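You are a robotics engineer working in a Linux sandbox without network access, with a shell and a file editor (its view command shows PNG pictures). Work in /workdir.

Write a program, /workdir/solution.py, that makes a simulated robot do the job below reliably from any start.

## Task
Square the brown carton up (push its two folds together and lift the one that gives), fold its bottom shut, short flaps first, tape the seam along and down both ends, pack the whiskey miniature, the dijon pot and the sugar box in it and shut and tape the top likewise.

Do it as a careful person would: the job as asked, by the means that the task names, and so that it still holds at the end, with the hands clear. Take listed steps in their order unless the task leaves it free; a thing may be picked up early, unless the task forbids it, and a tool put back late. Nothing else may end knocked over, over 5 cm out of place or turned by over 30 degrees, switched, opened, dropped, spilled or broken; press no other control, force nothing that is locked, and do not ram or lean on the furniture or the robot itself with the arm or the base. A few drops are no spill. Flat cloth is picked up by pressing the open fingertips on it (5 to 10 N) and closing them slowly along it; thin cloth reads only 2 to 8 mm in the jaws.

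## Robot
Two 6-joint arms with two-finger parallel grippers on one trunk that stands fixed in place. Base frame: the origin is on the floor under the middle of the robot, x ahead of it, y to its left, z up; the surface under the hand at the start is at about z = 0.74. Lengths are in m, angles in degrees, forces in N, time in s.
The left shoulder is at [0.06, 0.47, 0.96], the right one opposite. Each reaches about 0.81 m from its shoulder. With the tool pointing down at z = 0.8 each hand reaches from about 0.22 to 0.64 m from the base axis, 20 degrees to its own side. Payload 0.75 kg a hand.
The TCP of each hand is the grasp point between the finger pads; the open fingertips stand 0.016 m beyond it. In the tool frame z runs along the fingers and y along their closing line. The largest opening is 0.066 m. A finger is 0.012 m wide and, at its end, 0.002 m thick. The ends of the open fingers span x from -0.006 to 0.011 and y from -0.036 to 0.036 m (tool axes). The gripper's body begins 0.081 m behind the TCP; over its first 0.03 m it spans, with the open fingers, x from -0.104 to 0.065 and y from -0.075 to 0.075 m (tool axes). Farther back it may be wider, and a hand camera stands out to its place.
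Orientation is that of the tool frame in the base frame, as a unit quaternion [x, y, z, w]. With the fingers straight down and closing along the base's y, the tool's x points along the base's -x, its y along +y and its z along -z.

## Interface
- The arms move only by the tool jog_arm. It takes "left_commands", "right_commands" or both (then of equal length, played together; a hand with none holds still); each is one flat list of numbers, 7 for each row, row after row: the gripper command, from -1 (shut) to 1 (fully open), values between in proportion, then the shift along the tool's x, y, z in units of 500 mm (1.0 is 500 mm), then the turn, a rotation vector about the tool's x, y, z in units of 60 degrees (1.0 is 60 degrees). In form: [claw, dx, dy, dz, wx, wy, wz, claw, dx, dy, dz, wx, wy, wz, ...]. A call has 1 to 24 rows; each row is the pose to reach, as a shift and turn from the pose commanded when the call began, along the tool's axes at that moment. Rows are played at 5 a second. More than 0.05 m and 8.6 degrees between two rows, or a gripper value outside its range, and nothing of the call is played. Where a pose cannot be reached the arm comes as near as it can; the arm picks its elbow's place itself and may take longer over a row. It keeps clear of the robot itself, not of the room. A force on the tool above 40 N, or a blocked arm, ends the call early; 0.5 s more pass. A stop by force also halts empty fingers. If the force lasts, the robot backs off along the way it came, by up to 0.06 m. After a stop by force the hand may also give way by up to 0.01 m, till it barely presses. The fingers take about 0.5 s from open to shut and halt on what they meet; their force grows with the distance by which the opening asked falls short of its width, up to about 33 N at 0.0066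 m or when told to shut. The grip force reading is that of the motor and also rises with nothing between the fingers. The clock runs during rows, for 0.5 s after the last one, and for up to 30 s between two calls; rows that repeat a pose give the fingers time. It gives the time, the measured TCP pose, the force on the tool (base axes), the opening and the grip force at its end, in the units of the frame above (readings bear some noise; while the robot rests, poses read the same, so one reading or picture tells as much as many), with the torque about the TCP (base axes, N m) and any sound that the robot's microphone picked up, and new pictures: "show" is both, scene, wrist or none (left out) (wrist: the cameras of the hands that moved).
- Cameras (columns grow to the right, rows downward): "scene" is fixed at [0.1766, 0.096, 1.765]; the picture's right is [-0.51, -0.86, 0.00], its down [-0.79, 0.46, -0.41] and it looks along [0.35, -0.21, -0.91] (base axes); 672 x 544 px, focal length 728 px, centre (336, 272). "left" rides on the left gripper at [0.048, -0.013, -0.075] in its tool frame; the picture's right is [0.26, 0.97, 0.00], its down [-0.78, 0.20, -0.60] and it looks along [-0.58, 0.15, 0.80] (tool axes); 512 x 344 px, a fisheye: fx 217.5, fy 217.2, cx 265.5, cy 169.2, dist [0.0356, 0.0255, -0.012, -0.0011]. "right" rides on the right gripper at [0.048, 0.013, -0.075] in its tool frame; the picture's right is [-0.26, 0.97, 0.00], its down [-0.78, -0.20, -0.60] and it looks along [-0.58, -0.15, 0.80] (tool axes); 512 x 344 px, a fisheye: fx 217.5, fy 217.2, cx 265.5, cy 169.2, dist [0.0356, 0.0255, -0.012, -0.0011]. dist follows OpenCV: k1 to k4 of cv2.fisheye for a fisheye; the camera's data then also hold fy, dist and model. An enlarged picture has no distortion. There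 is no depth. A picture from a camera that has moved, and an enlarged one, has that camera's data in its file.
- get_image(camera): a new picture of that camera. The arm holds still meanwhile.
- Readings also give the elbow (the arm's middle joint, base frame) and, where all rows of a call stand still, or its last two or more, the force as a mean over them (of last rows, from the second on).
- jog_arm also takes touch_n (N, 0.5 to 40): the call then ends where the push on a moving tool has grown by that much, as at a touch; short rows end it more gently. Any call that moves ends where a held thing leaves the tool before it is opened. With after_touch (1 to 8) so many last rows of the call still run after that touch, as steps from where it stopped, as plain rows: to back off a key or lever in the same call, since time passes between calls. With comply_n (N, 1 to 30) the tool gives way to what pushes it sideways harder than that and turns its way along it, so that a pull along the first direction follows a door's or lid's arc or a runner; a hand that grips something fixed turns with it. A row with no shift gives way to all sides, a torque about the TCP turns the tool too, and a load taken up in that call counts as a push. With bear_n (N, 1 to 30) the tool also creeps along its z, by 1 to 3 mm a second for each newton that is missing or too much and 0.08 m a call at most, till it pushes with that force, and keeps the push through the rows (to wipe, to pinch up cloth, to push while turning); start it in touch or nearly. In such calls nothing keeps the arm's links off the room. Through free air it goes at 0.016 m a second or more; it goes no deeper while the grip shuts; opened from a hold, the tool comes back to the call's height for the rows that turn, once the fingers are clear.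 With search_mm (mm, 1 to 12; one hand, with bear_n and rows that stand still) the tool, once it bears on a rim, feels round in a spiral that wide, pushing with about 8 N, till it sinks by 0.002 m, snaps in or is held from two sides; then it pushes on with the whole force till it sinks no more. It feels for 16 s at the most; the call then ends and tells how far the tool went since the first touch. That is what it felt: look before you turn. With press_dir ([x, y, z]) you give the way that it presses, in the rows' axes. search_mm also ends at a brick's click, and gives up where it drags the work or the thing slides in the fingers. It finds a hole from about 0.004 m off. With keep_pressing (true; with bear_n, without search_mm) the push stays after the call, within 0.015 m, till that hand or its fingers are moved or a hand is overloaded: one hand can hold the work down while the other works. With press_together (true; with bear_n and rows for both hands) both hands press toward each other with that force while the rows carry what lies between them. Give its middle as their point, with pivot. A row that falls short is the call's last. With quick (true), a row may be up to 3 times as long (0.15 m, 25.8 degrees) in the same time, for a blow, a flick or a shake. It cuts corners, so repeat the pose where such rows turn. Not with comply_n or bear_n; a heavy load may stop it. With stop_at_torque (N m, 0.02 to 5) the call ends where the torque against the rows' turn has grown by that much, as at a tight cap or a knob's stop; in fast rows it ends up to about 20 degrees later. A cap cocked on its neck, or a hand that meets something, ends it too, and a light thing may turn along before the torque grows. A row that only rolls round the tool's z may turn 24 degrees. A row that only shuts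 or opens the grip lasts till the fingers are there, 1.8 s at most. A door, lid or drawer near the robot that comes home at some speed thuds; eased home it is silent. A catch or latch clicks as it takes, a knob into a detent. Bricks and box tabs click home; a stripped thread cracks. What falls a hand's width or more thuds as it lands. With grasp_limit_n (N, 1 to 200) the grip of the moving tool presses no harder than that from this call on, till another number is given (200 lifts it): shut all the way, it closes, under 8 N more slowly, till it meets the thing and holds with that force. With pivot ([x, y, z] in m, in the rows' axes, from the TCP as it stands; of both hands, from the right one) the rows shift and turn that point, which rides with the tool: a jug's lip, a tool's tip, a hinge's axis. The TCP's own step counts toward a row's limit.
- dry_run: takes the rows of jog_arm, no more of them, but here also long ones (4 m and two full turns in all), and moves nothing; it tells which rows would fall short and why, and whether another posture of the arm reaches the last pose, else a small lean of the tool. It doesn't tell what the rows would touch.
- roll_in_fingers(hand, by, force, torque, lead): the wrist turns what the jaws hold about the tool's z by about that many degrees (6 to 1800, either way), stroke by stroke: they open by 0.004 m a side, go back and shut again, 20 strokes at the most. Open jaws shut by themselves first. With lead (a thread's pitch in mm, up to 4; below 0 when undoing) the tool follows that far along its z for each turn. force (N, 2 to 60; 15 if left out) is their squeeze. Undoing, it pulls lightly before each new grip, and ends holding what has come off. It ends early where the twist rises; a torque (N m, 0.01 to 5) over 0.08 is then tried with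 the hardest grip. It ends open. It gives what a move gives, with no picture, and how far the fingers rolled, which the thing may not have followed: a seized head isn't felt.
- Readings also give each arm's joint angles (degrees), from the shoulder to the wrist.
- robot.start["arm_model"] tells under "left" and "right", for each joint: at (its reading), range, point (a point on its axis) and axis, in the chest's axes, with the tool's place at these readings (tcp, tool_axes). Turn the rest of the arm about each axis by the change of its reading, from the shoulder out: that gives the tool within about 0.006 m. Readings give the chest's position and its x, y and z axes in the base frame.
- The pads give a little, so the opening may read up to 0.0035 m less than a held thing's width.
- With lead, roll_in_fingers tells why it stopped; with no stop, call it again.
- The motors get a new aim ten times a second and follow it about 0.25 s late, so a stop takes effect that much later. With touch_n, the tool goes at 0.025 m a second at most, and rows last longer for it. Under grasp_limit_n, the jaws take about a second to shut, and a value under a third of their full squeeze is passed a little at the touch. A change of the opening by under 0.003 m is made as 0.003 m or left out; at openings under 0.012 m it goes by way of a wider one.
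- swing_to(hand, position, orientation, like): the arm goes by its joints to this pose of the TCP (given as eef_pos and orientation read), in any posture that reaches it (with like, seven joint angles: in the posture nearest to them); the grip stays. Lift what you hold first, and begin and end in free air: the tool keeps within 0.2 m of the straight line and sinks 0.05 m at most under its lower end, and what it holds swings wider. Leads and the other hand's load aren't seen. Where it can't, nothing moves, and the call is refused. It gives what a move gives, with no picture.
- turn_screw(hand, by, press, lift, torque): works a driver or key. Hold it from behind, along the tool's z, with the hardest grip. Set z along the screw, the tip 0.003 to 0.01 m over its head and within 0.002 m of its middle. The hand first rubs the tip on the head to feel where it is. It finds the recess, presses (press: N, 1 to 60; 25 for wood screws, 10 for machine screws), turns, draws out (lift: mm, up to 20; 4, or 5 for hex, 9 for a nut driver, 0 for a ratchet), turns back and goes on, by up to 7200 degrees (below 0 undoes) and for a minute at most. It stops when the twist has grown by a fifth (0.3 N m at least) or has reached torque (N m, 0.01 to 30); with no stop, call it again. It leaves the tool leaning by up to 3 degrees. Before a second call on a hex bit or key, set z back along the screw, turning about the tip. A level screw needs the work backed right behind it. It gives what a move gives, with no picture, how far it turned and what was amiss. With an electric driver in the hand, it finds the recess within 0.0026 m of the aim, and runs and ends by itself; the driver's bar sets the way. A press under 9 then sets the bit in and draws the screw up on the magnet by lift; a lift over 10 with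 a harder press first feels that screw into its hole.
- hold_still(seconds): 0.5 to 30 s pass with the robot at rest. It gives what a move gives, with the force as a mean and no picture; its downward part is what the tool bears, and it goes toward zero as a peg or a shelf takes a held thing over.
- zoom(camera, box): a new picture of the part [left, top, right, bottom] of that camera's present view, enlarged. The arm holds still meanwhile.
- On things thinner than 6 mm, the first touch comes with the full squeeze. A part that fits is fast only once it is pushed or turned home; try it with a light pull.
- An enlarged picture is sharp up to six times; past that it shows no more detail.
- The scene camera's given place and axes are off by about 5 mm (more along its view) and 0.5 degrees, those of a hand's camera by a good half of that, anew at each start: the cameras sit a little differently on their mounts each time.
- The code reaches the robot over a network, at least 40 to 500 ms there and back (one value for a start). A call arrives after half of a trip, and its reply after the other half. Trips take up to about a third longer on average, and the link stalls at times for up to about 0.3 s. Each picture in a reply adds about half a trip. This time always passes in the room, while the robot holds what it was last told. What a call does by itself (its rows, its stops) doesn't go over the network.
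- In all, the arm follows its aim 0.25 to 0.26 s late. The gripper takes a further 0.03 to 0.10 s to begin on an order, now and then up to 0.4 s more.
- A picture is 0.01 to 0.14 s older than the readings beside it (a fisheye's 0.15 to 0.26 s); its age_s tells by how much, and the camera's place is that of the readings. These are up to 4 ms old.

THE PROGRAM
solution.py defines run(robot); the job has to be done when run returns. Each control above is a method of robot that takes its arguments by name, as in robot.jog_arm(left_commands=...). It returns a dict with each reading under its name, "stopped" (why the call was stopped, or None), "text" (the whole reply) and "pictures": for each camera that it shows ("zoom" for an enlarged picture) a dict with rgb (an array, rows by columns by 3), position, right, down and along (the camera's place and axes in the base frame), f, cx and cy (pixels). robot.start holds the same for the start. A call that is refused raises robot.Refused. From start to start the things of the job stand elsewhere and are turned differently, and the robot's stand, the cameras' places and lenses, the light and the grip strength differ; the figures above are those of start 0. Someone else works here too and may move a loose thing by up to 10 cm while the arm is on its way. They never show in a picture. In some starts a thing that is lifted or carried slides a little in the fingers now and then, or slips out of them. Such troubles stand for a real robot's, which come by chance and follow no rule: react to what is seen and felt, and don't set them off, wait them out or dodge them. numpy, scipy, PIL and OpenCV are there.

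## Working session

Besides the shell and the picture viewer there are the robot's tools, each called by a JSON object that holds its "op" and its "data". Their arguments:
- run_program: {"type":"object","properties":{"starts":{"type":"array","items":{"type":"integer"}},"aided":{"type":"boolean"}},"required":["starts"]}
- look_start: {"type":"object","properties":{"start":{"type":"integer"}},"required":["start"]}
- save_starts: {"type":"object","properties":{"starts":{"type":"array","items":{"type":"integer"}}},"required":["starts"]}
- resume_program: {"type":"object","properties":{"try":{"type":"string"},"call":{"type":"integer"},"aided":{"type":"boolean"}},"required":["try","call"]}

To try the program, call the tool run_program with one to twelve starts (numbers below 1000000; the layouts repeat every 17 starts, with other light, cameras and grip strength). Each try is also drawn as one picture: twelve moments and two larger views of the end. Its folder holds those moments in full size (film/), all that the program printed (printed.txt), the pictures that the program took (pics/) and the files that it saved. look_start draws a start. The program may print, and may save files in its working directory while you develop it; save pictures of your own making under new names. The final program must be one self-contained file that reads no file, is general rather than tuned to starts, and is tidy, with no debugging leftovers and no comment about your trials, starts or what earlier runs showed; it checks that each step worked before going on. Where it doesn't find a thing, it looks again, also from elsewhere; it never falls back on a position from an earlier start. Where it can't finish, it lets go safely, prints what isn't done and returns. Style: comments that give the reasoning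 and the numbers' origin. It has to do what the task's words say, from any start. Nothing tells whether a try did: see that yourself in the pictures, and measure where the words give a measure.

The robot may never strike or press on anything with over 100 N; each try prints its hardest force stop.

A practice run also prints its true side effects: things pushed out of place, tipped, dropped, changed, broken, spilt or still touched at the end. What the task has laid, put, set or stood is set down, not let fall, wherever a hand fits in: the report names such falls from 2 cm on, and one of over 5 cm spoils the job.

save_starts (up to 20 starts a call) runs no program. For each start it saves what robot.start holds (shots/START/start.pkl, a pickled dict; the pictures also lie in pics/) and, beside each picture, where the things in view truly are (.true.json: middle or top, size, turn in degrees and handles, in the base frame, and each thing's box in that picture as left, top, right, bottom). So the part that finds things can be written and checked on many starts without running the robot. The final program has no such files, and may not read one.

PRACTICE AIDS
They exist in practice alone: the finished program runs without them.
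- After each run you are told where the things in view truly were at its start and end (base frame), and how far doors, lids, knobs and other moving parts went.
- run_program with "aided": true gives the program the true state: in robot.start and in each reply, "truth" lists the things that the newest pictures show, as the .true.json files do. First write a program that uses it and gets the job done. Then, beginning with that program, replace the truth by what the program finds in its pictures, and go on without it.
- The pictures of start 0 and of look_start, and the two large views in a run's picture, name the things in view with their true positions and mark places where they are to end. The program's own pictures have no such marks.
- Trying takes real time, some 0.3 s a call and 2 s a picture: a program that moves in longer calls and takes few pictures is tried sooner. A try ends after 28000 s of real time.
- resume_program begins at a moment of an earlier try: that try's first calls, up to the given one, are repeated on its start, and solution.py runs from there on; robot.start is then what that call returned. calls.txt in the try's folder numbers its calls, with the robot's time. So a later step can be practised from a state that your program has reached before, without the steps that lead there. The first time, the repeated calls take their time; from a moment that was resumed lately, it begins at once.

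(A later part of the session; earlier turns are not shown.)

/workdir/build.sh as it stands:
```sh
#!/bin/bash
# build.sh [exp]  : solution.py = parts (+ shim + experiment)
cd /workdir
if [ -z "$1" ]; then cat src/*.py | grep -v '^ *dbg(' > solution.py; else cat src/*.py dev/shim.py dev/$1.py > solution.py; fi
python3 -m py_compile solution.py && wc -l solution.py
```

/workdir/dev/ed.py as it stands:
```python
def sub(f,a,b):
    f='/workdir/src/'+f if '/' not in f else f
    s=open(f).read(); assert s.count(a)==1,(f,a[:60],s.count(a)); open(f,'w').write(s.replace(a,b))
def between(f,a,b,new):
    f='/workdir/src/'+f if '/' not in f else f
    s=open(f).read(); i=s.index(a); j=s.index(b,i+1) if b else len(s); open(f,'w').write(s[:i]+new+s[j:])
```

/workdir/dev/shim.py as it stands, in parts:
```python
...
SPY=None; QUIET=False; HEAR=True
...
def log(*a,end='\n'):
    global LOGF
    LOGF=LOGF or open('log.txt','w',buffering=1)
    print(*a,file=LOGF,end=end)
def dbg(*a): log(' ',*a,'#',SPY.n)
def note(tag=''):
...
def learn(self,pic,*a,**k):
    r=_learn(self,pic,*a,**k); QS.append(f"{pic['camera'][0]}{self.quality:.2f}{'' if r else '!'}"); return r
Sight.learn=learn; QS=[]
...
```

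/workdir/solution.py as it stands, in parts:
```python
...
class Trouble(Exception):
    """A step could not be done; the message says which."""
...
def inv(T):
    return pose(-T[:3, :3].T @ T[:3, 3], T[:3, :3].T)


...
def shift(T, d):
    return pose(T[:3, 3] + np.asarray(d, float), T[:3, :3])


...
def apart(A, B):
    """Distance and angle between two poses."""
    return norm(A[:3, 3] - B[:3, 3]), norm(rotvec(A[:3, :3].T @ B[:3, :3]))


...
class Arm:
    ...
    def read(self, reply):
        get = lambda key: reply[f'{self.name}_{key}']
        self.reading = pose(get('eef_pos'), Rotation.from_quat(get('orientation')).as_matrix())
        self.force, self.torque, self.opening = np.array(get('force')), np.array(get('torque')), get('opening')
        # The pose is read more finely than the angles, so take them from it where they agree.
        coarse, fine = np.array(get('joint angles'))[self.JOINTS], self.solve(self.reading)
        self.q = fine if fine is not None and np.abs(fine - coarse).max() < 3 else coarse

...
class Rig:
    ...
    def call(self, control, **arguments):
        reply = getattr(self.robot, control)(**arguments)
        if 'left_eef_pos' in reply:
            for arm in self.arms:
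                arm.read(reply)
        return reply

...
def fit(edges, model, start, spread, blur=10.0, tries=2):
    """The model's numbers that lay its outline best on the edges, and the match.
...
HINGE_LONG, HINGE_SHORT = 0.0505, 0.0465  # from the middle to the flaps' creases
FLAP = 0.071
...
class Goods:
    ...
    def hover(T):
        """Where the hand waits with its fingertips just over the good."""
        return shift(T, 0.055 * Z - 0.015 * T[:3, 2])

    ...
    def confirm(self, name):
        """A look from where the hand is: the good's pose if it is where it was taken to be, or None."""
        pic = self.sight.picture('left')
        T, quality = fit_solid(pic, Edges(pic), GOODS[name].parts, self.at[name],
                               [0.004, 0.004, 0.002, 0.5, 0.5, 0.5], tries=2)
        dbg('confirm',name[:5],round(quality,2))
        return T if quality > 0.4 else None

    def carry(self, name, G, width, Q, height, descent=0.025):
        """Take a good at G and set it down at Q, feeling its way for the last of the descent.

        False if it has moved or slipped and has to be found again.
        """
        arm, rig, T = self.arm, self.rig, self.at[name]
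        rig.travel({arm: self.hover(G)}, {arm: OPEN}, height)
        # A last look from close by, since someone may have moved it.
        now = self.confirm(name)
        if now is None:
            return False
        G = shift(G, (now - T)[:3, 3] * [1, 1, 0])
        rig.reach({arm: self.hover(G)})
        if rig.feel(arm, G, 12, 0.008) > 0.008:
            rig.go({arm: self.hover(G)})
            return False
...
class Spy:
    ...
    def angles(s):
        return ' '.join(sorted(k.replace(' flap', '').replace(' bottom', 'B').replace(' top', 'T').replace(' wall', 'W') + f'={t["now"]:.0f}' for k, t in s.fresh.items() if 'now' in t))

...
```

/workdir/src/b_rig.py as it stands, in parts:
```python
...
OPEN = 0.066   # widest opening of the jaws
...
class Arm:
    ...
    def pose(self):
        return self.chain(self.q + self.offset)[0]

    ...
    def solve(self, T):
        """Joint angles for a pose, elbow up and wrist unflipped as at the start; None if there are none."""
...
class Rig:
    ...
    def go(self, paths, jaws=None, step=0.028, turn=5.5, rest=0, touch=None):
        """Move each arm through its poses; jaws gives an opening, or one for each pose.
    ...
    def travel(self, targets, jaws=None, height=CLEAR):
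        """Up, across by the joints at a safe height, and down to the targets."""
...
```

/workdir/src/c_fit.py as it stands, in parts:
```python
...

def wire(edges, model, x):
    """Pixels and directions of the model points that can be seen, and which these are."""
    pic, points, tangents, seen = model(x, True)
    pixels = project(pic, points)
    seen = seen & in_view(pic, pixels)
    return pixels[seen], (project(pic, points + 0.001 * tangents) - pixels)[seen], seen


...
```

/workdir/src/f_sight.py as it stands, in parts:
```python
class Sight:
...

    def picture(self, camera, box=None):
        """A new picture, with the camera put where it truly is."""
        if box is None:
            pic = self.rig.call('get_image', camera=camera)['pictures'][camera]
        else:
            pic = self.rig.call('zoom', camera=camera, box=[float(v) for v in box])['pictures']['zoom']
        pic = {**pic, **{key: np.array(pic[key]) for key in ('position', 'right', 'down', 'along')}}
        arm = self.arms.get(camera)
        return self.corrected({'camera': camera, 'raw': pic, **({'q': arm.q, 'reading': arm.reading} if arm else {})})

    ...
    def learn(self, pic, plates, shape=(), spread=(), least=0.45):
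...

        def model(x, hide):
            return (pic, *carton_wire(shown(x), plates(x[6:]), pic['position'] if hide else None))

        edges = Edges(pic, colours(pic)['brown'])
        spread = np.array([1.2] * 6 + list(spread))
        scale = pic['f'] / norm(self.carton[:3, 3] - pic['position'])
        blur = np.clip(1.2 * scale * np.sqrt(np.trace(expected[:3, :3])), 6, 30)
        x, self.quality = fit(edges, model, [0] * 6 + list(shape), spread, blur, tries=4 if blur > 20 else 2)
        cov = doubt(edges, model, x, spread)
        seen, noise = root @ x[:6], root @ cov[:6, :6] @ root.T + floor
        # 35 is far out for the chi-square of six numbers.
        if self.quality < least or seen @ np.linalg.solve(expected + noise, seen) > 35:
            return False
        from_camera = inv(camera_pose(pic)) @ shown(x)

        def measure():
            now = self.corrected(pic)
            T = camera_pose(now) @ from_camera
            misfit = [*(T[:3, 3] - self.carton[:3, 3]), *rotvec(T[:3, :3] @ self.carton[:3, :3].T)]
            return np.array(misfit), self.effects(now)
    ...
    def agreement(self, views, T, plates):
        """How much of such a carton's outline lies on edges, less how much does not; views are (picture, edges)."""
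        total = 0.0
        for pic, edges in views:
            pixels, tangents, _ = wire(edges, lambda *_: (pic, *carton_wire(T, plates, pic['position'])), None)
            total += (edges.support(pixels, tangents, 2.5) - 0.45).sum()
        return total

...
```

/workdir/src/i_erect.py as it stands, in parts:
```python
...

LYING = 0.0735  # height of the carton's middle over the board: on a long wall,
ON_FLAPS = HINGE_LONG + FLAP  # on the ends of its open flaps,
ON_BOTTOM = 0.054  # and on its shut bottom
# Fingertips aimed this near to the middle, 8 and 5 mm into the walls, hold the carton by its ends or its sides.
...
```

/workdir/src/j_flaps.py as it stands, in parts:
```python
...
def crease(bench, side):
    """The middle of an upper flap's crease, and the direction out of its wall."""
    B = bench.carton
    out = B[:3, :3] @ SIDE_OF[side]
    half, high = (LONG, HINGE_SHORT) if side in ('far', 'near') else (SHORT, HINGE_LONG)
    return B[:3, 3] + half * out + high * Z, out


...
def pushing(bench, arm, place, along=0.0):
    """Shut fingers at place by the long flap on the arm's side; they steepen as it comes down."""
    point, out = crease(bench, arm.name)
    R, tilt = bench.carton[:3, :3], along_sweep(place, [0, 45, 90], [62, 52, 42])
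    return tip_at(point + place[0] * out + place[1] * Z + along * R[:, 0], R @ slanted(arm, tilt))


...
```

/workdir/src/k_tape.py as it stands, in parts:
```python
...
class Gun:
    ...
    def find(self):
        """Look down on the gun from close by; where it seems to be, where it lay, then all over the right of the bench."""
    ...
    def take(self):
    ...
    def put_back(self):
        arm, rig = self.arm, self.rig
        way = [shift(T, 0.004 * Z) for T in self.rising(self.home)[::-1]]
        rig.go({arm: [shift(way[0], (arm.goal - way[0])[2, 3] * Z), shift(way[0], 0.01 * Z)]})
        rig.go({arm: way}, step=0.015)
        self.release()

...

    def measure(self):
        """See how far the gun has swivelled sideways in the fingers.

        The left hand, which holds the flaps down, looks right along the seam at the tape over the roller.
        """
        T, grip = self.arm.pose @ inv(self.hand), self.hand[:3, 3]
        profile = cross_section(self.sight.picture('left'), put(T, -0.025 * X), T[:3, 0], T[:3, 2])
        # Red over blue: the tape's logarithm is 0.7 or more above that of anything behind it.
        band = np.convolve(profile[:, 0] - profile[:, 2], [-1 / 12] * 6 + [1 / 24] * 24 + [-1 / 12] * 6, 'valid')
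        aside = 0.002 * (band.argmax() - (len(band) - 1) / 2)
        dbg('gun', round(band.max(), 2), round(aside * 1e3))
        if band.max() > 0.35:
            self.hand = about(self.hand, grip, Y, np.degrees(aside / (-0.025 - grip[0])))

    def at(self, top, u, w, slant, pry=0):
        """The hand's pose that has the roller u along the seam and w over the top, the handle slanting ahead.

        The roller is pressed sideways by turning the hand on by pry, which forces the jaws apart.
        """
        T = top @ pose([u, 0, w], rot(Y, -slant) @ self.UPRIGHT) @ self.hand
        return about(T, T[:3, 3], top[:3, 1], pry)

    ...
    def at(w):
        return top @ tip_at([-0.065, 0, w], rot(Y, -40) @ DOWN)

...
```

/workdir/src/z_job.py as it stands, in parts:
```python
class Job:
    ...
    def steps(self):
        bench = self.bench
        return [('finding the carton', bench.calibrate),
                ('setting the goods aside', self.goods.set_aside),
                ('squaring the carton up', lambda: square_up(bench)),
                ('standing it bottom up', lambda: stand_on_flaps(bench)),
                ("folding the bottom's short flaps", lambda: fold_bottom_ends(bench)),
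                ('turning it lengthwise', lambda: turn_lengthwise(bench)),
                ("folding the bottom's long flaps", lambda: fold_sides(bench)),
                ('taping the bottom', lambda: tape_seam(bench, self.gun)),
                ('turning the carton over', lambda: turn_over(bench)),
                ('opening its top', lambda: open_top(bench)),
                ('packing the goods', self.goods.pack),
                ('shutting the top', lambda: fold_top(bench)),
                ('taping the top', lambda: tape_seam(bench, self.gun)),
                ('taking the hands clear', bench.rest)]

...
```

View /workdir/v/a.png

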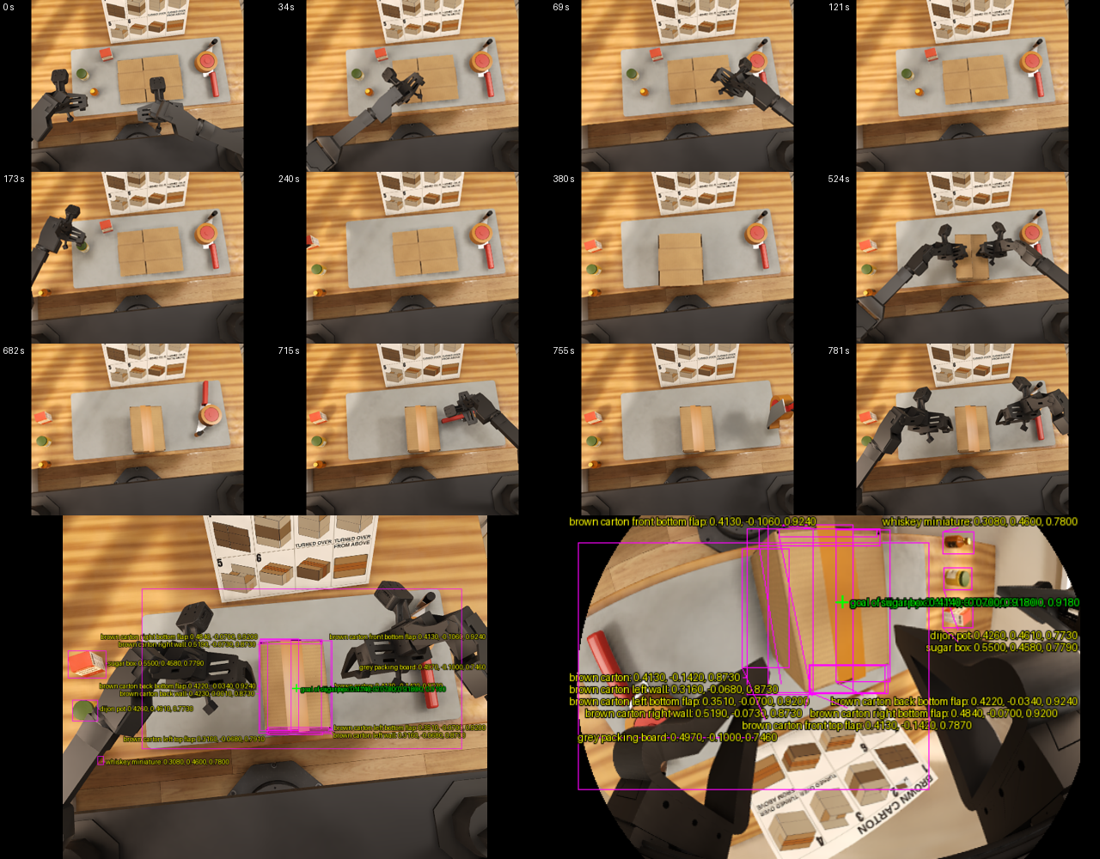

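{"op": "resume_program", "data": {"try": "099_start3", "call": 823, "aided": true}}

```text
start 3: the program ran to its end; ended at 1605 s after 38 calls; force stops 0; side effects: none; picture: runs/122_start3/film.png
truly, at the start (base frame, m): brown carton middle [0.431, -0.094, 0.754], turned -90.0 degrees; whiskey miniature middle [0.369, 0.152, 0.792], turned 74.0 degrees; brown carton inside top [0.386, -0.095, 0.825], turned -90.0 degrees; dijon pot middle [0.506, 0.079, 0.785], turned -57.0 degrees; sugar box middle [0.588, 0.176, 0.791], turned -79.0 degrees; brown carton back bottom flap middle [0.345, -0.235, 0.763], turned to 0.0 degrees (shut 90.0, open 0.0); brown carton back wall middle [0.431, -0.234, 0.763], turned to 178.0 degrees (shut 90.0, open 0.0); brown carton front bottom flap middle [0.344, -0.095, 0.754], turned to 0.0 degrees (shut 90.0, open 0.0); grey packing board middle [0.456, -0.164, 0.746], turned -90.0 degrees; brown carton left bottom flap middle [0.348, -0.065, 0.76], turned to 0.0 degrees (shut 90.0, open 0.0); brown carton back top flap middle [0.518, -0.234, 0.763], turned to 0.0 degrees (shut 90.0, open 0.0); brown carton left wall middle [0.431, -0.064, 0.76], turned to 2.0 degrees (shut 90.0, open 0.0); brown carton front top flap middle [0.517, -0.094, 0.754], turned to 0.0 degrees (shut 90.0, open 0.0); brown carton left top flap middle [0.513, -0.064, 0.76], turned to 0.0 degrees (shut 90.0, open 0.0); red tape gun middle [0.456, -0.479, 0.781], turned 0.0 degrees; carton leaflet middle [0.772, -0.138, 0.873], turned -89.0 degrees
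truly, at the end (base frame, m): brown carton middle [0.421, -0.131, 0.804], turned -178.0 degrees; whiskey miniature middle [0.415, -0.099, 0.795], turned 66.0 degrees; sugar box middle [0.413, -0.034, 0.795], turned -88.0 degrees; brown carton back top flap middle [0.411, -0.013, 0.88], turned to 45.3 degrees (shut 90.0, open 0.0); brown carton front top flap middle [0.42, -0.106, 0.88], turned to 46.3 degrees (shut 90.0, open 0.0); brown carton right top flap middle [0.35, -0.06, 0.852], turned to 88.5 degrees (shut 90.0, open 0.0); brown carton left top flap middle [0.482, -0.059, 0.851], turned to 89.8 degrees (shut 90.0, open 0.0); brown carton back wall middle [0.41, 0.012, 0.804], turned to 92.7 degrees (shut 90.0, open 0.0); brown carton right wall middle [0.314, -0.063, 0.804], turned to 87.3 degrees (shut 90.0, open 0.0); brown carton left wall middle [0.518, -0.057, 0.804], turned to 87.3 degrees (shut 90.0, open 0.0); brown carton front bottom flap middle [0.42, -0.096, 0.754], turned to 89.9 degrees (shut 90.0, open 0.0); grey packing board middle [0.456, -0.164, 0.746], turned -90.0 degrees; brown carton left bottom flap middle [0.482, -0.059, 0.757], turned to 89.7 degrees (shut 90.0, open 0.0); red tape gun middle [0.458, -0.48, 0.781], turned 0.0 degrees; carton leaflet middle [0.772, -0.138, 0.873], turned -89.0 degrees
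truly, parts that move: brown carton back bottom flap turns from 90 (shut) to 0 (open) degrees: 0 at the start, 0 to 90.5 on the way, 89.9 at the end; brown carton back wall turns from 90 (shut) to 0 (open) degrees: 178 at the start, 45 to 178 on the way, 92.7 at the end; brown carton front bottom flap turns from 90 (shut) to 0 (open) degrees: 0 at the start, -0.2 to 90.6 on the way, 89.9 at the end; brown carton left bottom flap turns from 90 (shut) to 0 (open) degrees: 0 at the start, 0 to 154.7 on the way, 89.7 at the end; brown carton back top flap turns from 90 (shut) to 0 (open) degrees: 0 at the start, -109.2 to 90.4 on the way, 45.3 at the end; brown carton left wall turns from 90 (shut) to 0 (open) degrees: 2 at the start, 2 to 135 on the way, 87.3 at the end; brown carton front top flap turns from 90 (shut) to 0 (open) degrees: 0 at the start, -108 to 90.4 on the way, 46.3 at the end; brown carton left top flap turns from 90 (shut) to 0 (open) degrees: 0 at the start, -0.7 to 162.4 on the way, 89.8 at the end
```

```bash
cd /workdir && python3 - <<'E'
import sys; sys.path.insert(0,'dev')
from ed import *
sub('f_sight.py','''    def picture(self, camera, box=None):
        """A new picture, with the camera put where it truly is."""
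        if box is None:
            pic = self.rig.call('get_image', camera=camera)['pictures'][camera]
        else:
            pic = self.rig.call('zoom', camera=camera, box=[float(v) for v in box])['pictures']['zoom']
''','''    def picture(self, camera):
        """A new picture, with the camera put where it truly is."""
        pic = self.rig.call('get_image', camera=camera)['pictures'][camera]
''')
sub('f_sight.py',"        x, self.quality = fit(edges, model, [0] * 6 + list(shape), spread, blur, tries=4 if blur > 20 else 2)\n",
"        x, quality = fit(edges, model, [0] * 6 + list(shape), spread, blur, tries=4 if blur > 20 else 2)\n        dbg(quality=quality)\n")
sub('f_sight.py',"if self.quality < least","if quality < least")
sub('/workdir/dev/shim.py',"def dbg(*a): log(' ',*a,'#',SPY.n)","KEPT={}\ndef dbg(*a,**k):\n    KEPT.update(k)\n    if a: log(' ',*a,'#',SPY.n)")
sub('/workdir/dev/shim.py',"{self.quality:.2f}","{KEPT['quality']:.2f}")
E
./build.sh; awk 'length>120{print FILENAME": "FNR": "length}' src/*.py; awk 'length>120{print FNR": "$0}' solution.py; python3 -m pyflakes solution.py 2>&1 | head; grep -n "lambda" solution.py | grep " = lambda"; python3 - <<'E'
import re,ast
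s=open('/workdir/solution.py').read(); t=ast.parse(s)
names=[n.name for n in ast.walk(t) if isinstance(n,(ast.FunctionDef,ast.ClassDef))]
names+=[x.id for n in ast.walk(t) if isinstance(n,ast.Assign) for tt in n.targets for x in ast.walk(tt) if isinstance(x,ast.Name)]
names+=[x.attr for n in ast.walk(t) if isinstance(n,ast.Assign) for tt in n.targets for x in ast.walk(tt) if isinstance(x,ast.Attribute)]
print([n for n in set(names) if len(re.findall(r'\b'+n+r'\b',s))<2])
for f in ast.walk(t):
    if isinstance(f,ast.FunctionDef):
        loads={x.id for x in ast.walk(f) if isinstance(x,ast.Name) and isinstance(x.ctx,ast.Load)}
        st={x.id for x in ast.walk(f) if isinstance(x,ast.Name) and isinstance(x.ctx,ast.Store)}|{a.arg for a in f.args.args}
        u=[n for n in st-loads if n not in ('_','self')]
        if u: print(f.name,u)
E
```

```text
2235 solution.py
src/h_goods.py: 54: 124
src/h_goods.py: 208: 130
src/i_erect.py: 31: 122
src/i_erect.py: 132: 143
src/j_flaps.py: 77: 121
src/k_tape.py: 20: 123
1261:         fingers = [[x, s * y, z] for s in (1, -1) for x, y, z in ((0, 0.046, -0.01), (0, 0.056, -0.035), (0, 0.066, -0.06))]
1414:                 done = self.carry(name, shift(G, 0.006 * Z), width, Q, self.HIGH, descent=0.11) and self.confirm(name) is not None
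1450:         # Aiming 11 mm too low presses with about 11 N. Away from the shoulder, friction digs the tip in and doubles that.
1728:     rig.go({arm: [shift(at(arm, w), extra[arm]) for w in widths] for arm in sides}, dict.fromkeys(sides, widths), rest=3)
1910:         """Look down on the gun from close by; where it seems to be, where it lay, then all over the right of the bench."""
python3.13: No module named pyflakes
217:        get = lambda key: reply[f'{self.name}_{key}']
1324:        held = lambda: width - 0.008 < arm.opening < width + 0.005
['ix_', 'LYING']
wire ['edges']
take_by_flap ['out']
```

```bash
cd /workdir && python3 - <<'E'
import sys; sys.path.insert(0,'dev')
from ed import *
sub('h_goods.py',"""        fingers = [[x, s * y, z] for s in (1, -1) for x, y, z in ((0, 0.046, -0.01), (0, 0.056, -0.035), (0, 0.066, -0.06))]
""","""        fingers = [[0, s * y, z] for s in (1, -1) for y, z in ((0.046, -0.01), (0.056, -0.035), (0.066, -0.06))]
""")
sub('h_goods.py',"""                done = self.carry(name, shift(G, 0.006 * Z), width, Q, self.HIGH, descent=0.11) and self.confirm(name) is not None
""","""                done = (self.carry(name, shift(G, 0.006 * Z), width, Q, self.HIGH, descent=0.11)
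                        and self.confirm(name) is not None)
""")
sub('h_goods.py',"""        arm, rig, T = self.arm, self.rig, self.at[name]
        rig.travel({arm: self.hover(G)}, {arm: OPEN}, height)
""","""        def held():
            return width - 0.008 < arm.opening < width + 0.005

        arm, rig, T = self.arm, self.rig, self.at[name]
        rig.travel({arm: self.hover(G)}, {arm: OPEN}, height)
""")
sub('h_goods.py',"""        held = lambda: width - 0.008 < arm.opening < width + 0.005
""","")
sub('i_erect.py',"        # Aiming 11 mm too low presses with about 11 N. Away from the shoulder, friction digs the tip in and doubles that.",
"        # Aiming 11 mm too low presses with about 11 N; twice that away from the shoulder, where the tip digs in.")
sub('i_erect.py',"""LYING = 0.0735  # height of the carton's middle over the board: on a long wall,
ON_FLAPS = HINGE_LONG + FLAP  # on the ends of its open flaps,
""","""ON_FLAPS = HINGE_LONG + FLAP  # height of the carton's middle over the board: on the ends of its open flaps,
""")
sub('j_flaps.py',"""    rig.go({arm: [shift(at(arm, w), extra[arm]) for w in widths] for arm in sides}, dict.fromkeys(sides, widths), rest=3)
""","""    rig.go({arm: [shift(at(arm, w), extra[arm]) for w in widths] for arm in sides},
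           dict.fromkeys(sides, widths), rest=3)
""")
sub('j_flaps.py',"""    point, out = crease(bench, arm.name)
    G = inv(B)""","""    point, _ = crease(bench, arm.name)
    G = inv(B)""")
sub('k_tape.py',"Look down on the gun from close by; where it seems to be, where it lay, then all over the right of the bench.",
"Look down on the gun from close by: where it seems to be, where it lay, then all over the right side.")
sub('b_rig.py',"""        get = lambda key: reply[f'{self.name}_{key}']
        self.reading = pose(get('eef_pos'), Rotation.from_quat(get('orientation')).as_matrix())
        self.force, self.torque, self.opening = np.array(get('force')), np.array(get('torque')), get('opening')
        # The pose is read more finely than the angles, so take them from it where they agree.
        coarse, fine = np.array(get('joint angles'))[self.JOINTS], self.solve(self.reading)
""","""        position, orientation, angles, self.force, self.torque = (
            np.array(reply[f'{self.name}_{key}'])
            for key in ('eef_pos', 'orientation', 'joint angles', 'force', 'torque'))
        self.opening = reply[f'{self.name}_opening']
        self.reading = pose(position, Rotation.from_quat(orientation).as_matrix())
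        # The pose is read more finely than the angles, so take them from it where they agree.
        coarse, fine = angles[self.JOINTS], self.solve(self.reading)
""")
s=open('src/c_fit.py').read().replace('def wire(edges, model, x)','def wire(model, x)').replace('wire(edges, model, x)','wire(model, x)'); open('src/c_fit.py','w').write(s)
sub('f_sight.py',"wire(edges, lambda *_","wire(lambda *_")
sub('k_tape.py','''    def measure(self):
        """See how far the gun has swivelled''','''    def leave(self):
        """See that the gun lies as it lay at first; it may have slid in the fingers before it was put back."""
        for _ in range(3):
            distance, angle = apart(*(T @ pose(self.MIDDLE) for T in (self.find(), self.home)))
            dbg('gun off', round(distance * 1e3), round(angle))
            if distance < 0.035 and angle < 15:
                return
            self.take()
            self.put_back()
        raise Trouble('the tape gun does not come to lie in its place')

    def measure(self):
        """See how far the gun has swivelled''')
sub('z_job.py',"""                ('taking the hands clear', bench.rest)]""","""                ('leaving the tape gun in its place', self.gun.leave),
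                ('taking the hands clear', bench.rest)]""")
E
./build.sh; awk 'length>120{print FNR": "$0}' solution.py; grep -n "wire(" solution.py | grep -v "_wire"; ./build.sh go; nproc
```

```text
2251 solution.py
528:def wire(model, x):
538:    pixels, tangents, _ = wire(model, x)
558:    pixels, tangents, seen = wire(model, x)
582:            pixels, tangents, seen = wire(model, x)
2396 solution.py
2
```

{"op": "run_program", "data": {"starts": [101,102,103,104,105,106,107,108], "aided": true}}

```text
start 101: the program ran to its end; ended at 1516 s after 859 calls; force stops 0; side effects: none; picture: runs/123_start101/film.png
truly, at the start (base frame, m): brown carton middle [0.322, -0.195, 0.754], turned -90.0 degrees; whiskey miniature middle [0.315, 0.219, 0.759], turned 180.0 degrees; brown carton inside top [0.277, -0.195, 0.825], turned -90.0 degrees; dijon pot middle [0.239, -0.009, 0.785], turned 82.0 degrees; sugar box middle [0.479, -0.018, 0.791], turned -65.0 degrees; brown carton back top flap middle [0.408, -0.335, 0.763], turned to 0.0 degrees (shut 90.0, open 0.0); brown carton back wall middle [0.322, -0.335, 0.763], turned to 178.0 degrees (shut 90.0, open 0.0); grey packing board middle [0.347, -0.265, 0.746], turned -90.0 degrees; brown carton back bottom flap middle [0.236, -0.335, 0.763], turned to 0.0 degrees (shut 90.0, open 0.0); brown carton front top flap middle [0.408, -0.195, 0.754], turned to 0.0 degrees (shut 90.0, open 0.0); brown carton left top flap middle [0.404, -0.165, 0.76], turned to 0.0 degrees (shut 90.0, open 0.0); brown carton left wall middle [0.322, -0.165, 0.76], turned to 2.0 degrees (shut 90.0, open 0.0); brown carton left bottom flap middle [0.24, -0.165, 0.76], turned to 0.0 degrees (shut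 90.0, open 0.0); red tape gun middle [0.346, -0.58, 0.781], turned 0.0 degrees; brown carton front bottom flap middle [0.236, -0.195, 0.754], turned to 0.0 degrees (shut 90.0, open 0.0); carton leaflet middle [0.675, -0.221, 0.873], turned -97.0 degrees
truly, at the end (base frame, m): brown carton middle [0.377, -0.128, 0.804], turned -176.0 degrees; red tape gun middle [0.365, -0.573, 0.781], turned 0.0 degrees
truly, parts that move: brown carton back top flap turns from 90 (shut) to 0 (open) degrees: 0 at the start, -105 to 90.4 on the way, 90.2 at the end; brown carton back wall turns from 90 (shut) to 0 (open) degrees: 178 at the start, 45 to 178 on the way, 92.7 at the end; brown carton back bottom flap turns from 90 (shut) to 0 (open) degrees: 0 at the start, 0 to 90.4 on the way, 90 at the end; brown carton front top flap turns from 90 (shut) to 0 (open) degrees: 0 at the start, -109.7 to 90.4 on the way, 90.2 at the end; brown carton left top flap turns from 90 (shut) to 0 (open) degrees: 0 at the start, 0 to 163.9 on the way, 91 at the end; brown carton left wall turns from 90 (shut) to 0 (open) degrees: 2 at the start, 2 to 135 on the way, 87.3 at the end; brown carton left bottom flap turns from 90 (shut) to 0 (open) degrees: 0 at the start, 0 to 162.3 on the way, 89.7 at the end; brown carton front bottom flap turns from 90 (shut) to 0 (open) degrees: 0 at the start, -0.3 to 90.4 on the way, 90 at the end
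D0#80 D1#183 D2#258 D3#282 D4#304 D5#347 D6#367 D7#457 D8#484 D9#527 D10#674 D11#761 D12#845 D13#853 D14#859

start 102: the program ran to its end; ended at 1357 s after 809 calls; force stops 0; side effects: none; picture: runs/123_start102/film.png
truly, at the start (base frame, m): brown carton middle [0.475, -0.153, 0.754], turned -89.0 degrees; whiskey miniature middle [0.468, 0.252, 0.759], turned 3.0 degrees; brown carton inside top [0.43, -0.153, 0.825], turned -89.0 degrees; dijon pot middle [0.45, 0.055, 0.785], turned -140.0 degrees; sugar box middle [0.632, 0.076, 0.791], turned 143.0 degrees; brown carton front bottom flap middle [0.389, -0.154, 0.754], turned to 0.0 degrees (shut 90.0, open 0.0); brown carton left bottom flap middle [0.392, -0.124, 0.76], turned to 0.0 degrees (shut 90.0, open 0.0); brown carton back bottom flap middle [0.392, -0.294, 0.763], turned to 0.0 degrees (shut 90.0, open 0.0); brown carton left wall middle [0.474, -0.122, 0.76], turned to 2.0 degrees (shut 90.0, open 0.0); brown carton back wall middle [0.478, -0.292, 0.763], turned to 178.0 degrees (shut 90.0, open 0.0); grey packing board middle [0.502, -0.222, 0.746], turned -89.0 degrees; brown carton left top flap middle [0.557, -0.121, 0.76], turned to 0.0 degrees (shut 90.0, open 0.0); brown carton front top flap middle [0.561, -0.151, 0.754], turned to 0.0 degrees (shut 90.0, open 0.0); brown carton back top flap middle [0.564, -0.291, 0.763], turned to 0.0 degrees (shut 90.0, open 0.0); red tape gun middle [0.507, -0.537, 0.781], turned 1.0 degrees
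truly, at the end (base frame, m): brown carton middle [0.424, -0.143, 0.804], turned 178.0 degrees
truly, parts that move: brown carton front bottom flap turns from 90 (shut) to 0 (open) degrees: 0 at the start, -0.7 to 90.5 on the way, 90 at the end; brown carton left bottom flap turns from 90 (shut) to 0 (open) degrees: 0 at the start, 0 to 162.7 on the way, 90.8 at the end; brown carton back bottom flap turns from 90 (shut) to 0 (open) degrees: 0 at the start, 0 to 90.4 on the way, 90 at the end; brown carton left wall turns from 90 (shut) to 0 (open) degrees: 2 at the start, 2 to 135 on the way, 87.3 at the end; brown carton back wall turns from 90 (shut) to 0 (open) degrees: 178 at the start, 45 to 178 on the way, 92.7 at the end; brown carton left top flap turns from 90 (shut) to 0 (open) degrees: 0 at the start, -0.5 to 165.3 on the way, 93.1 at the end; brown carton front top flap turns from 90 (shut) to 0 (open) degrees: 0 at the start, -109.1 to 90.4 on the way, 90.2 at the end; brown carton back top flap turns from 90 (shut) to 0 (open) degrees: 0 at the start, -108.3 to 90.4 on the way, 90.2 at the end
D0#70 D1#170 D2#248 D3#270 D4#290 D5#311 D6#329 D7#424 D8#449 D9#489 D10#626 D11#705 D12#797 D13#804 D14#809

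start 103: the program ran to its end; ended at 1548 s after 801 calls; force stops 0; side effects: none; picture: runs/123_start103/film.png
truly, at the start (base frame, m): brown carton middle [0.427, -0.073, 0.754], turned -79.0 degrees; whiskey miniature middle [0.373, 0.244, 0.792], turned -170.0 degrees; brown carton inside top [0.383, -0.081, 0.825], turned -79.0 degrees; dijon pot middle [0.385, 0.088, 0.785], turned -176.0 degrees; sugar box middle [0.597, 0.137, 0.791], turned -101.0 degrees; brown carton left bottom flap middle [0.34, -0.059, 0.76], turned to 0.0 degrees (shut 90.0, open 0.0); brown carton front bottom flap middle [0.342, -0.089, 0.754], turned to 0.0 degrees (shut 90.0, open 0.0); brown carton left wall middle [0.421, -0.043, 0.76], turned to 2.0 degrees (shut 90.0, open 0.0); brown carton back bottom flap middle [0.369, -0.226, 0.763], turned to 0.0 degrees (shut 90.0, open 0.0); brown carton back wall middle [0.454, -0.21, 0.763], turned to 178.0 degrees (shut 90.0, open 0.0); grey packing board middle [0.447, -0.165, 0.746], turned -90.0 degrees; brown carton left top flap middle [0.502, -0.028, 0.76], turned to 0.0 degrees (shut 90.0, open 0.0); brown carton front top flap middle [0.512, -0.056, 0.754], turned to 0.0 degrees (shut 90.0, open 0.0); brown carton back top flap middle [0.538, -0.194, 0.763], turned to 0.0 degrees (shut 90.0, open 0.0)
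truly, at the end (base frame, m): brown carton middle [0.41, -0.132, 0.804], turned -178.0 degrees
truly, parts that move: brown carton left bottom flap turns from 90 (shut) to 0 (open) degrees: 0 at the start, 0 to 160.8 on the way, 89.7 at the end; brown carton front bottom flap turns from 90 (shut) to 0 (open) degrees: 0 at the start, -0.2 to 90.4 on the way, 90 at the end; brown carton left wall turns from 90 (shut) to 0 (open) degrees: 2 at the start, 2 to 135 on the way, 87.3 at the end; brown carton back bottom flap turns from 90 (shut) to 0 (open) degrees: 0 at the start, 0 to 90.4 on the way, 90 at the end; brown carton back wall turns from 90 (shut) to 0 (open) degrees: 178 at the start, 45 to 178 on the way, 92.7 at the end; brown carton left top flap turns from 90 (shut) to 0 (open) degrees: 0 at the start, -0.7 to 163.3 on the way, 92.3 at the end; brown carton front top flap turns from 90 (shut) to 0 (open) degrees: 0 at the start, -110.6 to 90.4 on the way, 90.2 at the end; brown carton back top flap turns from 90 (shut) to 0 (open) degrees: 0 at the start, -106.1 to 90.4 on the way, 90.2 at the end
D0#67 D1#165 D2#250 D3#271 D4#293 D5#315 D6#335 D7#422 D8#445 D9#484 D10#620 D11#706 D12#789 D13#797 D14#801

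start 104: the program ran to its end; ended at 729 s after 439 calls; force stops 0; side effects: none; picture: runs/123_start104/film.png
truly, at the start (base frame, m): brown carton middle [0.321, -0.087, 0.754], turned -90.0 degrees; whiskey miniature middle [0.225, 0.2, 0.792], turned -15.0 degrees; brown carton inside top [0.277, -0.087, 0.825], turned -90.0 degrees; dijon pot middle [0.394, 0.209, 0.785], turned -51.0 degrees; sugar box middle [0.505, 0.086, 0.791], turned -151.0 degrees; brown carton left wall middle [0.321, -0.057, 0.76], turned to 2.0 degrees (shut 90.0, open 0.0); brown carton left top flap middle [0.404, -0.057, 0.76], turned to 0.0 degrees (shut 90.0, open 0.0); brown carton left bottom flap middle [0.239, -0.057, 0.76], turned to 0.0 degrees (shut 90.0, open 0.0); brown carton front bottom flap middle [0.235, -0.087, 0.754], turned to 0.0 degrees (shut 90.0, open 0.0); brown carton front top flap middle [0.408, -0.087, 0.754], turned to 0.0 degrees (shut 90.0, open 0.0); brown carton back bottom flap middle [0.236, -0.227, 0.763], turned to 0.0 degrees (shut 90.0, open 0.0); brown carton back wall middle [0.322, -0.227, 0.763], turned to 178.0 degrees (shut 90.0, open 0.0); grey packing board middle [0.347, -0.157, 0.746], turned -90.0 degrees; brown carton back top flap middle [0.408, -0.227, 0.763], turned to 0.0 degrees (shut 90.0, open 0.0)
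truly, at the end (base frame, m): brown carton middle [0.633, -0.566, 0.747], turned -111.0 degrees; whiskey miniature middle [0.32, 0.46, 0.78], turned -15.0 degrees; dijon pot middle [0.433, 0.455, 0.773], turned -55.0 degrees; sugar box middle [0.555, 0.458, 0.779], turned -160.0 degrees; brown carton right bottom flap middle [0.521, -0.642, 0.823], turned to -0.0 degrees (shut 90.0, open 0.0); brown carton back bottom flap middle [0.554, -0.555, 0.894], turned to 0.1 degrees (shut 90.0, open 0.0); red tape gun middle [0.347, -0.472, 0.781], turned 0.0 degrees
truly, parts that move: brown carton left wall turns from 90 (shut) to 0 (open) degrees: 2 at the start, 2 to 135 on the way, 82.8 at the end; brown carton left top flap turns from 90 (shut) to 0 (open) degrees: 0 at the start, 0 to 0 on the way, 0 at the end; brown carton left bottom flap turns from 90 (shut) to 0 (open) degrees: 0 at the start, 0 to 0 on the way, 0 at the end; brown carton front bottom flap turns from 90 (shut) to 0 (open) degrees: 0 at the start, 0 to 2.1 on the way, 2.1 at the end; brown carton front top flap turns from 90 (shut) to 0 (open) degrees: 0 at the start, 0 to 2.3 on the way, 2.3 at the end; brown carton back bottom flap turns from 90 (shut) to 0 (open) degrees: 0 at the start, 0 to 0.1 on the way, 0.1 at the end; brown carton back wall turns from 90 (shut) to 0 (open) degrees: 178 at the start, 45 to 178 on the way, 97.2 at the end; brown carton back top flap turns from 90 (shut) to 0 (open) degrees: 0 at the start, 0 to 0 on the way, 0 at the end
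D0#75 D1#186 D2#288 Trouble with standing it bottom up: the carton is not to be seen as it should be.
Trouble with standing it bottom up: the carton is not to be seen as it should be.
Trouble with standing it bottom up: the carton is not to be seen as it should be.

start 105: the program ran to its end; ended at 1542 s after 893 calls; force stops 0; side effects: none; picture: runs/123_start105/film.png
truly, at the start (base frame, m): brown carton middle [0.431, -0.094, 0.754], turned -90.0 degrees; whiskey miniature middle [0.369, 0.153, 0.792], turned 74.0 degrees; brown carton inside top [0.386, -0.094, 0.825], turned -90.0 degrees; dijon pot middle [0.506, 0.079, 0.785], turned -57.0 degrees; sugar box middle [0.588, 0.176, 0.791], turned -79.0 degrees; brown carton back bottom flap middle [0.345, -0.234, 0.763], turned to 0.0 degrees (shut 90.0, open 0.0); brown carton back wall middle [0.431, -0.234, 0.763], turned to 178.0 degrees (shut 90.0, open 0.0); brown carton right bottom flap middle [0.349, -0.265, 0.756], turned to -0.0 degrees (shut 90.0, open 0.0); brown carton right wall middle [0.432, -0.264, 0.756], turned to 2.0 degrees (shut 90.0, open 0.0); brown carton front bottom flap middle [0.344, -0.095, 0.754], turned to 0.0 degrees (shut 90.0, open 0.0); grey packing board middle [0.456, -0.164, 0.746], turned -90.0 degrees; brown carton back top flap middle [0.518, -0.234, 0.763], turned to 0.0 degrees (shut 90.0, open 0.0); brown carton left bottom flap middle [0.348, -0.064, 0.76], turned to 0.0 degrees (shut 90.0, open 0.0); brown carton left wall middle [0.431, -0.064, 0.76], turned to 2.0 degrees (shut 90.0, open 0.0); brown carton right top flap middle [0.514, -0.264, 0.756], turned to -0.0 degrees (shut 90.0, open 0.0); brown carton front top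 flap middle [0.517, -0.094, 0.754], turned to 0.0 degrees (shut 90.0, open 0.0)
truly, at the end (base frame, m): brown carton middle [0.408, -0.14, 0.804], turned 177.0 degrees
truly, parts that move: brown carton back bottom flap turns from 90 (shut) to 0 (open) degrees: 0 at the start, 0 to 90.4 on the way, 90 at the end; brown carton back wall turns from 90 (shut) to 0 (open) degrees: 178 at the start, 45 to 178 on the way, 92.5 at the end; brown carton right bottom flap turns from 90 (shut) to 0 (open) degrees: -0 at the start, -0 to 160.9 on the way, 89.7 at the end; brown carton right wall turns from 90 (shut) to 0 (open) degrees: 2 at the start, 2 to 135 on the way, 87.5 at the end; brown carton front bottom flap turns from 90 (shut) to 0 (open) degrees: 0 at the start, -0.5 to 90.5 on the way, 90 at the end; brown carton back top flap turns from 90 (shut) to 0 (open) degrees: 0 at the start, -104.1 to 90.4 on the way, 90.2 at the end; brown carton left bottom flap turns from 90 (shut) to 0 (open) degrees: 0 at the start, 0 to 165.5 on the way, 89.7 at the end; brown carton left wall turns from 90 (shut) to 0 (open) degrees: 2 at the start, 2 to 135.1 on the way, 87.5 at the end
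D0#76 D1#178 D2#259 D3#283 D4#306 D5#328 D6#349 [stop] 364 Picking it up again: the tape gun slipped out of the fingers.
D7#498 D8#521 D9#557 D10#702 D11#791 D12#880 D13#888 D14#893

start 106: the program ran to its end; ended at 1624 s after 868 calls; force stops 0; side effects: none; picture: runs/123_start106/film.png
truly, at the start (base frame, m): whiskey miniature middle [0.306, 0.244, 0.792], turned 132.0 degrees; brown carton inside top [0.385, -0.072, 0.825], turned -88.0 degrees; dijon pot middle [0.391, 0.164, 0.785], turned -27.0 degrees; sugar box middle [0.478, 0.257, 0.791], turned -148.0 degrees; brown carton back bottom flap middle [0.348, -0.213, 0.763], turned to 0.0 degrees (shut 90.0, open 0.0); brown carton front bottom flap middle [0.343, -0.073, 0.754], turned to 0.0 degrees (shut 90.0, open 0.0); brown carton left bottom flap middle [0.346, -0.043, 0.76], turned to 0.0 degrees (shut 90.0, open 0.0); grey packing board middle [0.397, -0.115, 0.746], turned -90.0 degrees; brown carton back wall middle [0.435, -0.21, 0.763], turned to 178.0 degrees (shut 90.0, open 0.0); brown carton left wall middle [0.429, -0.04, 0.76], turned to 2.0 degrees (shut 90.0, open 0.0); brown carton back top flap middle [0.521, -0.207, 0.763], turned to 0.0 degrees (shut 90.0, open 0.0); brown carton left top flap middle [0.511, -0.037, 0.76], turned to 0.0 degrees (shut 90.0, open 0.0); brown carton front top flap middle [0.516, -0.067, 0.754], turned to 0.0 degrees (shut 90.0, open 0.0); red tape gun middle [0.396, -0.43, 0.781], turned 0.0 degrees; carton leaflet middle [0.726, -0.091, 0.873], turned -96.0 degrees
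truly, at the end (base frame, m): brown carton middle [0.402, -0.137, 0.804], turned 179.0 degrees
truly, parts that move: brown carton back bottom flap turns from 90 (shut) to 0 (open) degrees: 0 at the start, 0 to 90.4 on the way, 90 at the end; brown carton front bottom flap turns from 90 (shut) to 0 (open) degrees: 0 at the start, -0.3 to 90.4 on the way, 90 at the end; brown carton left bottom flap turns from 90 (shut) to 0 (open) degrees: 0 at the start, 0 to 159.8 on the way, 89.7 at the end; brown carton back wall turns from 90 (shut) to 0 (open) degrees: 178 at the start, 45 to 178 on the way, 92.7 at the end; brown carton left wall turns from 90 (shut) to 0 (open) degrees: 2 at the start, 2 to 135 on the way, 87.3 at the end; brown carton back top flap turns from 90 (shut) to 0 (open) degrees: 0 at the start, -107.7 to 90.4 on the way, 90.2 at the end; brown carton left top flap turns from 90 (shut) to 0 (open) degrees: 0 at the start, -0.3 to 163.9 on the way, 91.9 at the end; brown carton front top flap turns from 90 (shut) to 0 (open) degrees: 0 at the start, -112.1 to 90.4 on the way, 90.2 at the end
D0#76 D1#177 D2#260 D3#283 D4#304 D5#325 D6#346 D7#437 D8#457 D9#497 D10#674 D11#760 D12#852 D13#861 D14#868

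start 107: the program ran to its end; ended at 1468 s after 824 calls; force stops 0; side effects: none; picture: runs/123_start107/film.png
truly, at the start (base frame, m): whiskey miniature middle [0.428, 0.197, 0.792], turned 85.0 degrees; brown carton inside top [0.428, -0.029, 0.825], turned -90.0 degrees; dijon pot middle [0.527, 0.25, 0.785], turned -83.0 degrees; sugar box middle [0.621, 0.118, 0.791], turned 100.0 degrees; brown carton back bottom flap middle [0.385, -0.169, 0.763], turned to 0.0 degrees (shut 90.0, open 0.0); brown carton front bottom flap middle [0.386, -0.029, 0.754], turned to 0.0 degrees (shut 90.0, open 0.0); brown carton back wall middle [0.472, -0.169, 0.763], turned to 178.0 degrees (shut 90.0, open 0.0); brown carton left bottom flap middle [0.39, 0.001, 0.76], turned to 0.0 degrees (shut 90.0, open 0.0); grey packing board middle [0.497, -0.1, 0.746], turned -90.0 degrees; brown carton left wall middle [0.472, 0.001, 0.76], turned to 2.0 degrees (shut 90.0, open 0.0); brown carton back top flap middle [0.558, -0.17, 0.763], turned to 0.0 degrees (shut 90.0, open 0.0); brown carton left top flap middle [0.555, 0.0, 0.76], turned to 0.0 degrees (shut 90.0, open 0.0); brown carton front top flap middle [0.559, -0.03, 0.754], turned to 0.0 degrees (shut 90.0, open 0.0); red tape gun middle [0.494, -0.414, 0.781], turned 0.0 degrees
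truly, at the end (base frame, m): brown carton middle [0.419, -0.143, 0.804], turned 176.0 degrees
truly, parts that move: brown carton back bottom flap turns from 90 (shut) to 0 (open) degrees: 0 at the start, 0 to 90.4 on the way, 90 at the end; brown carton front bottom flap turns from 90 (shut) to 0 (open) degrees: 0 at the start, 0 to 90.4 on the way, 90 at the end; brown carton back wall turns from 90 (shut) to 0 (open) degrees: 178 at the start, 45 to 178 on the way, 92.6 at the end; brown carton left bottom flap turns from 90 (shut) to 0 (open) degrees: 0 at the start, 0 to 161.7 on the way, 89.7 at the end; brown carton left wall turns from 90 (shut) to 0 (open) degrees: 2 at the start, 2 to 135 on the way, 87.4 at the end; brown carton back top flap turns from 90 (shut) to 0 (open) degrees: 0 at the start, -107.2 to 90.4 on the way, 90.2 at the end; brown carton left top flap turns from 90 (shut) to 0 (open) degrees: 0 at the start, -0.5 to 165.8 on the way, 93.2 at the end; brown carton front top flap turns from 90 (shut) to 0 (open) degrees: 0 at the start, -109 to 90.4 on the way, 90.2 at the end
D0#68 D1#165 D2#253 D3#277 D4#298 D5#321 D6#342 D7#426 D8#452 D9#491 D10#632 D11#719 D12#811 D13#819 D14#824

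start 108: the program ran to its end; ended at 1942 s after 964 calls; force stops 1, the hardest at 40 N; side effects: none; picture: runs/123_start108/film.png
truly, at the start (base frame, m): brown carton middle [0.403, -0.232, 0.754], turned -91.0 degrees; whiskey miniature middle [0.273, -0.007, 0.792], turned -127.0 degrees; brown carton inside top [0.358, -0.231, 0.825], turned -91.0 degrees; dijon pot middle [0.397, 0.154, 0.785], turned 68.0 degrees; sugar box middle [0.425, -0.04, 0.791], turned 97.0 degrees; brown carton back top flap middle [0.487, -0.373, 0.763], turned to 0.0 degrees (shut 90.0, open 0.0); brown carton back wall middle [0.4, -0.372, 0.763], turned to 178.0 degrees (shut 90.0, open 0.0); brown carton back bottom flap middle [0.314, -0.37, 0.763], turned to 0.0 degrees (shut 90.0, open 0.0); carton leaflet middle [0.657, -0.265, 0.873], turned -90.0 degrees; red tape gun middle [0.346, -0.553, 0.781], turned -1.0 degrees; brown carton front top flap middle [0.489, -0.233, 0.754], turned to 0.0 degrees (shut 90.0, open 0.0); brown carton left bottom flap middle [0.321, -0.2, 0.76], turned to 0.0 degrees (shut 90.0, open 0.0); brown carton left wall middle [0.403, -0.202, 0.76], turned to 2.0 degrees (shut 90.0, open 0.0); brown carton left top flap middle [0.486, -0.203, 0.76], turned to 0.0 degrees (shut 90.0, open 0.0); grey packing board middle [0.352, -0.238, 0.746], turned -91.0 degrees; brown carton front bottom flap middle [0.316, -0.23, 0.754], turned to 0.0 degrees (shut 90.0, open 0.0)
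truly, at the end (base frame, m): brown carton middle [0.384, -0.126, 0.804], turned -171.0 degrees; red tape gun middle [0.365, -0.549, 0.781], turned -1.0 degrees
truly, parts that move: brown carton back top flap turns from 90 (shut) to 0 (open) degrees: 0 at the start, -109.1 to 90.5 on the way, 90.2 at the end; brown carton back wall turns from 90 (shut) to 0 (open) degrees: 178 at the start, 45 to 178 on the way, 89.3 at the end; brown carton back bottom flap turns from 90 (shut) to 0 (open) degrees: 0 at the start, 0 to 90.4 on the way, 90 at the end; brown carton front top flap turns from 90 (shut) to 0 (open) degrees: 0 at the start, -111.6 to 90.5 on the way, 90.2 at the end; brown carton left bottom flap turns from 90 (shut) to 0 (open) degrees: 0 at the start, 0 to 160.5 on the way, 89.7 at the end; brown carton left wall turns from 90 (shut) to 0 (open) degrees: 2 at the start, 2 to 135 on the way, 90.7 at the end; brown carton left top flap turns from 90 (shut) to 0 (open) degrees: 0 at the start, -0.3 to 162.4 on the way, 93.5 at the end; brown carton front bottom flap turns from 90 (shut) to 0 (open) degrees: 0 at the start, -1.5 to 90.4 on the way, 90 at the end
D0#73 D1#176 D2#256 D3#278 D4#301 D5#322 D6#342 D7#437 D8#463 D9#503 D10#644 [stop] 714 Trouble with shutting the top: stopped in row 15 (left hand): the force on the tool passed its limit at 40 N (the readings are from after the stop); the commanded pose is now the measured one.
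D11#833 D12#950 D13#959 D14#964
```

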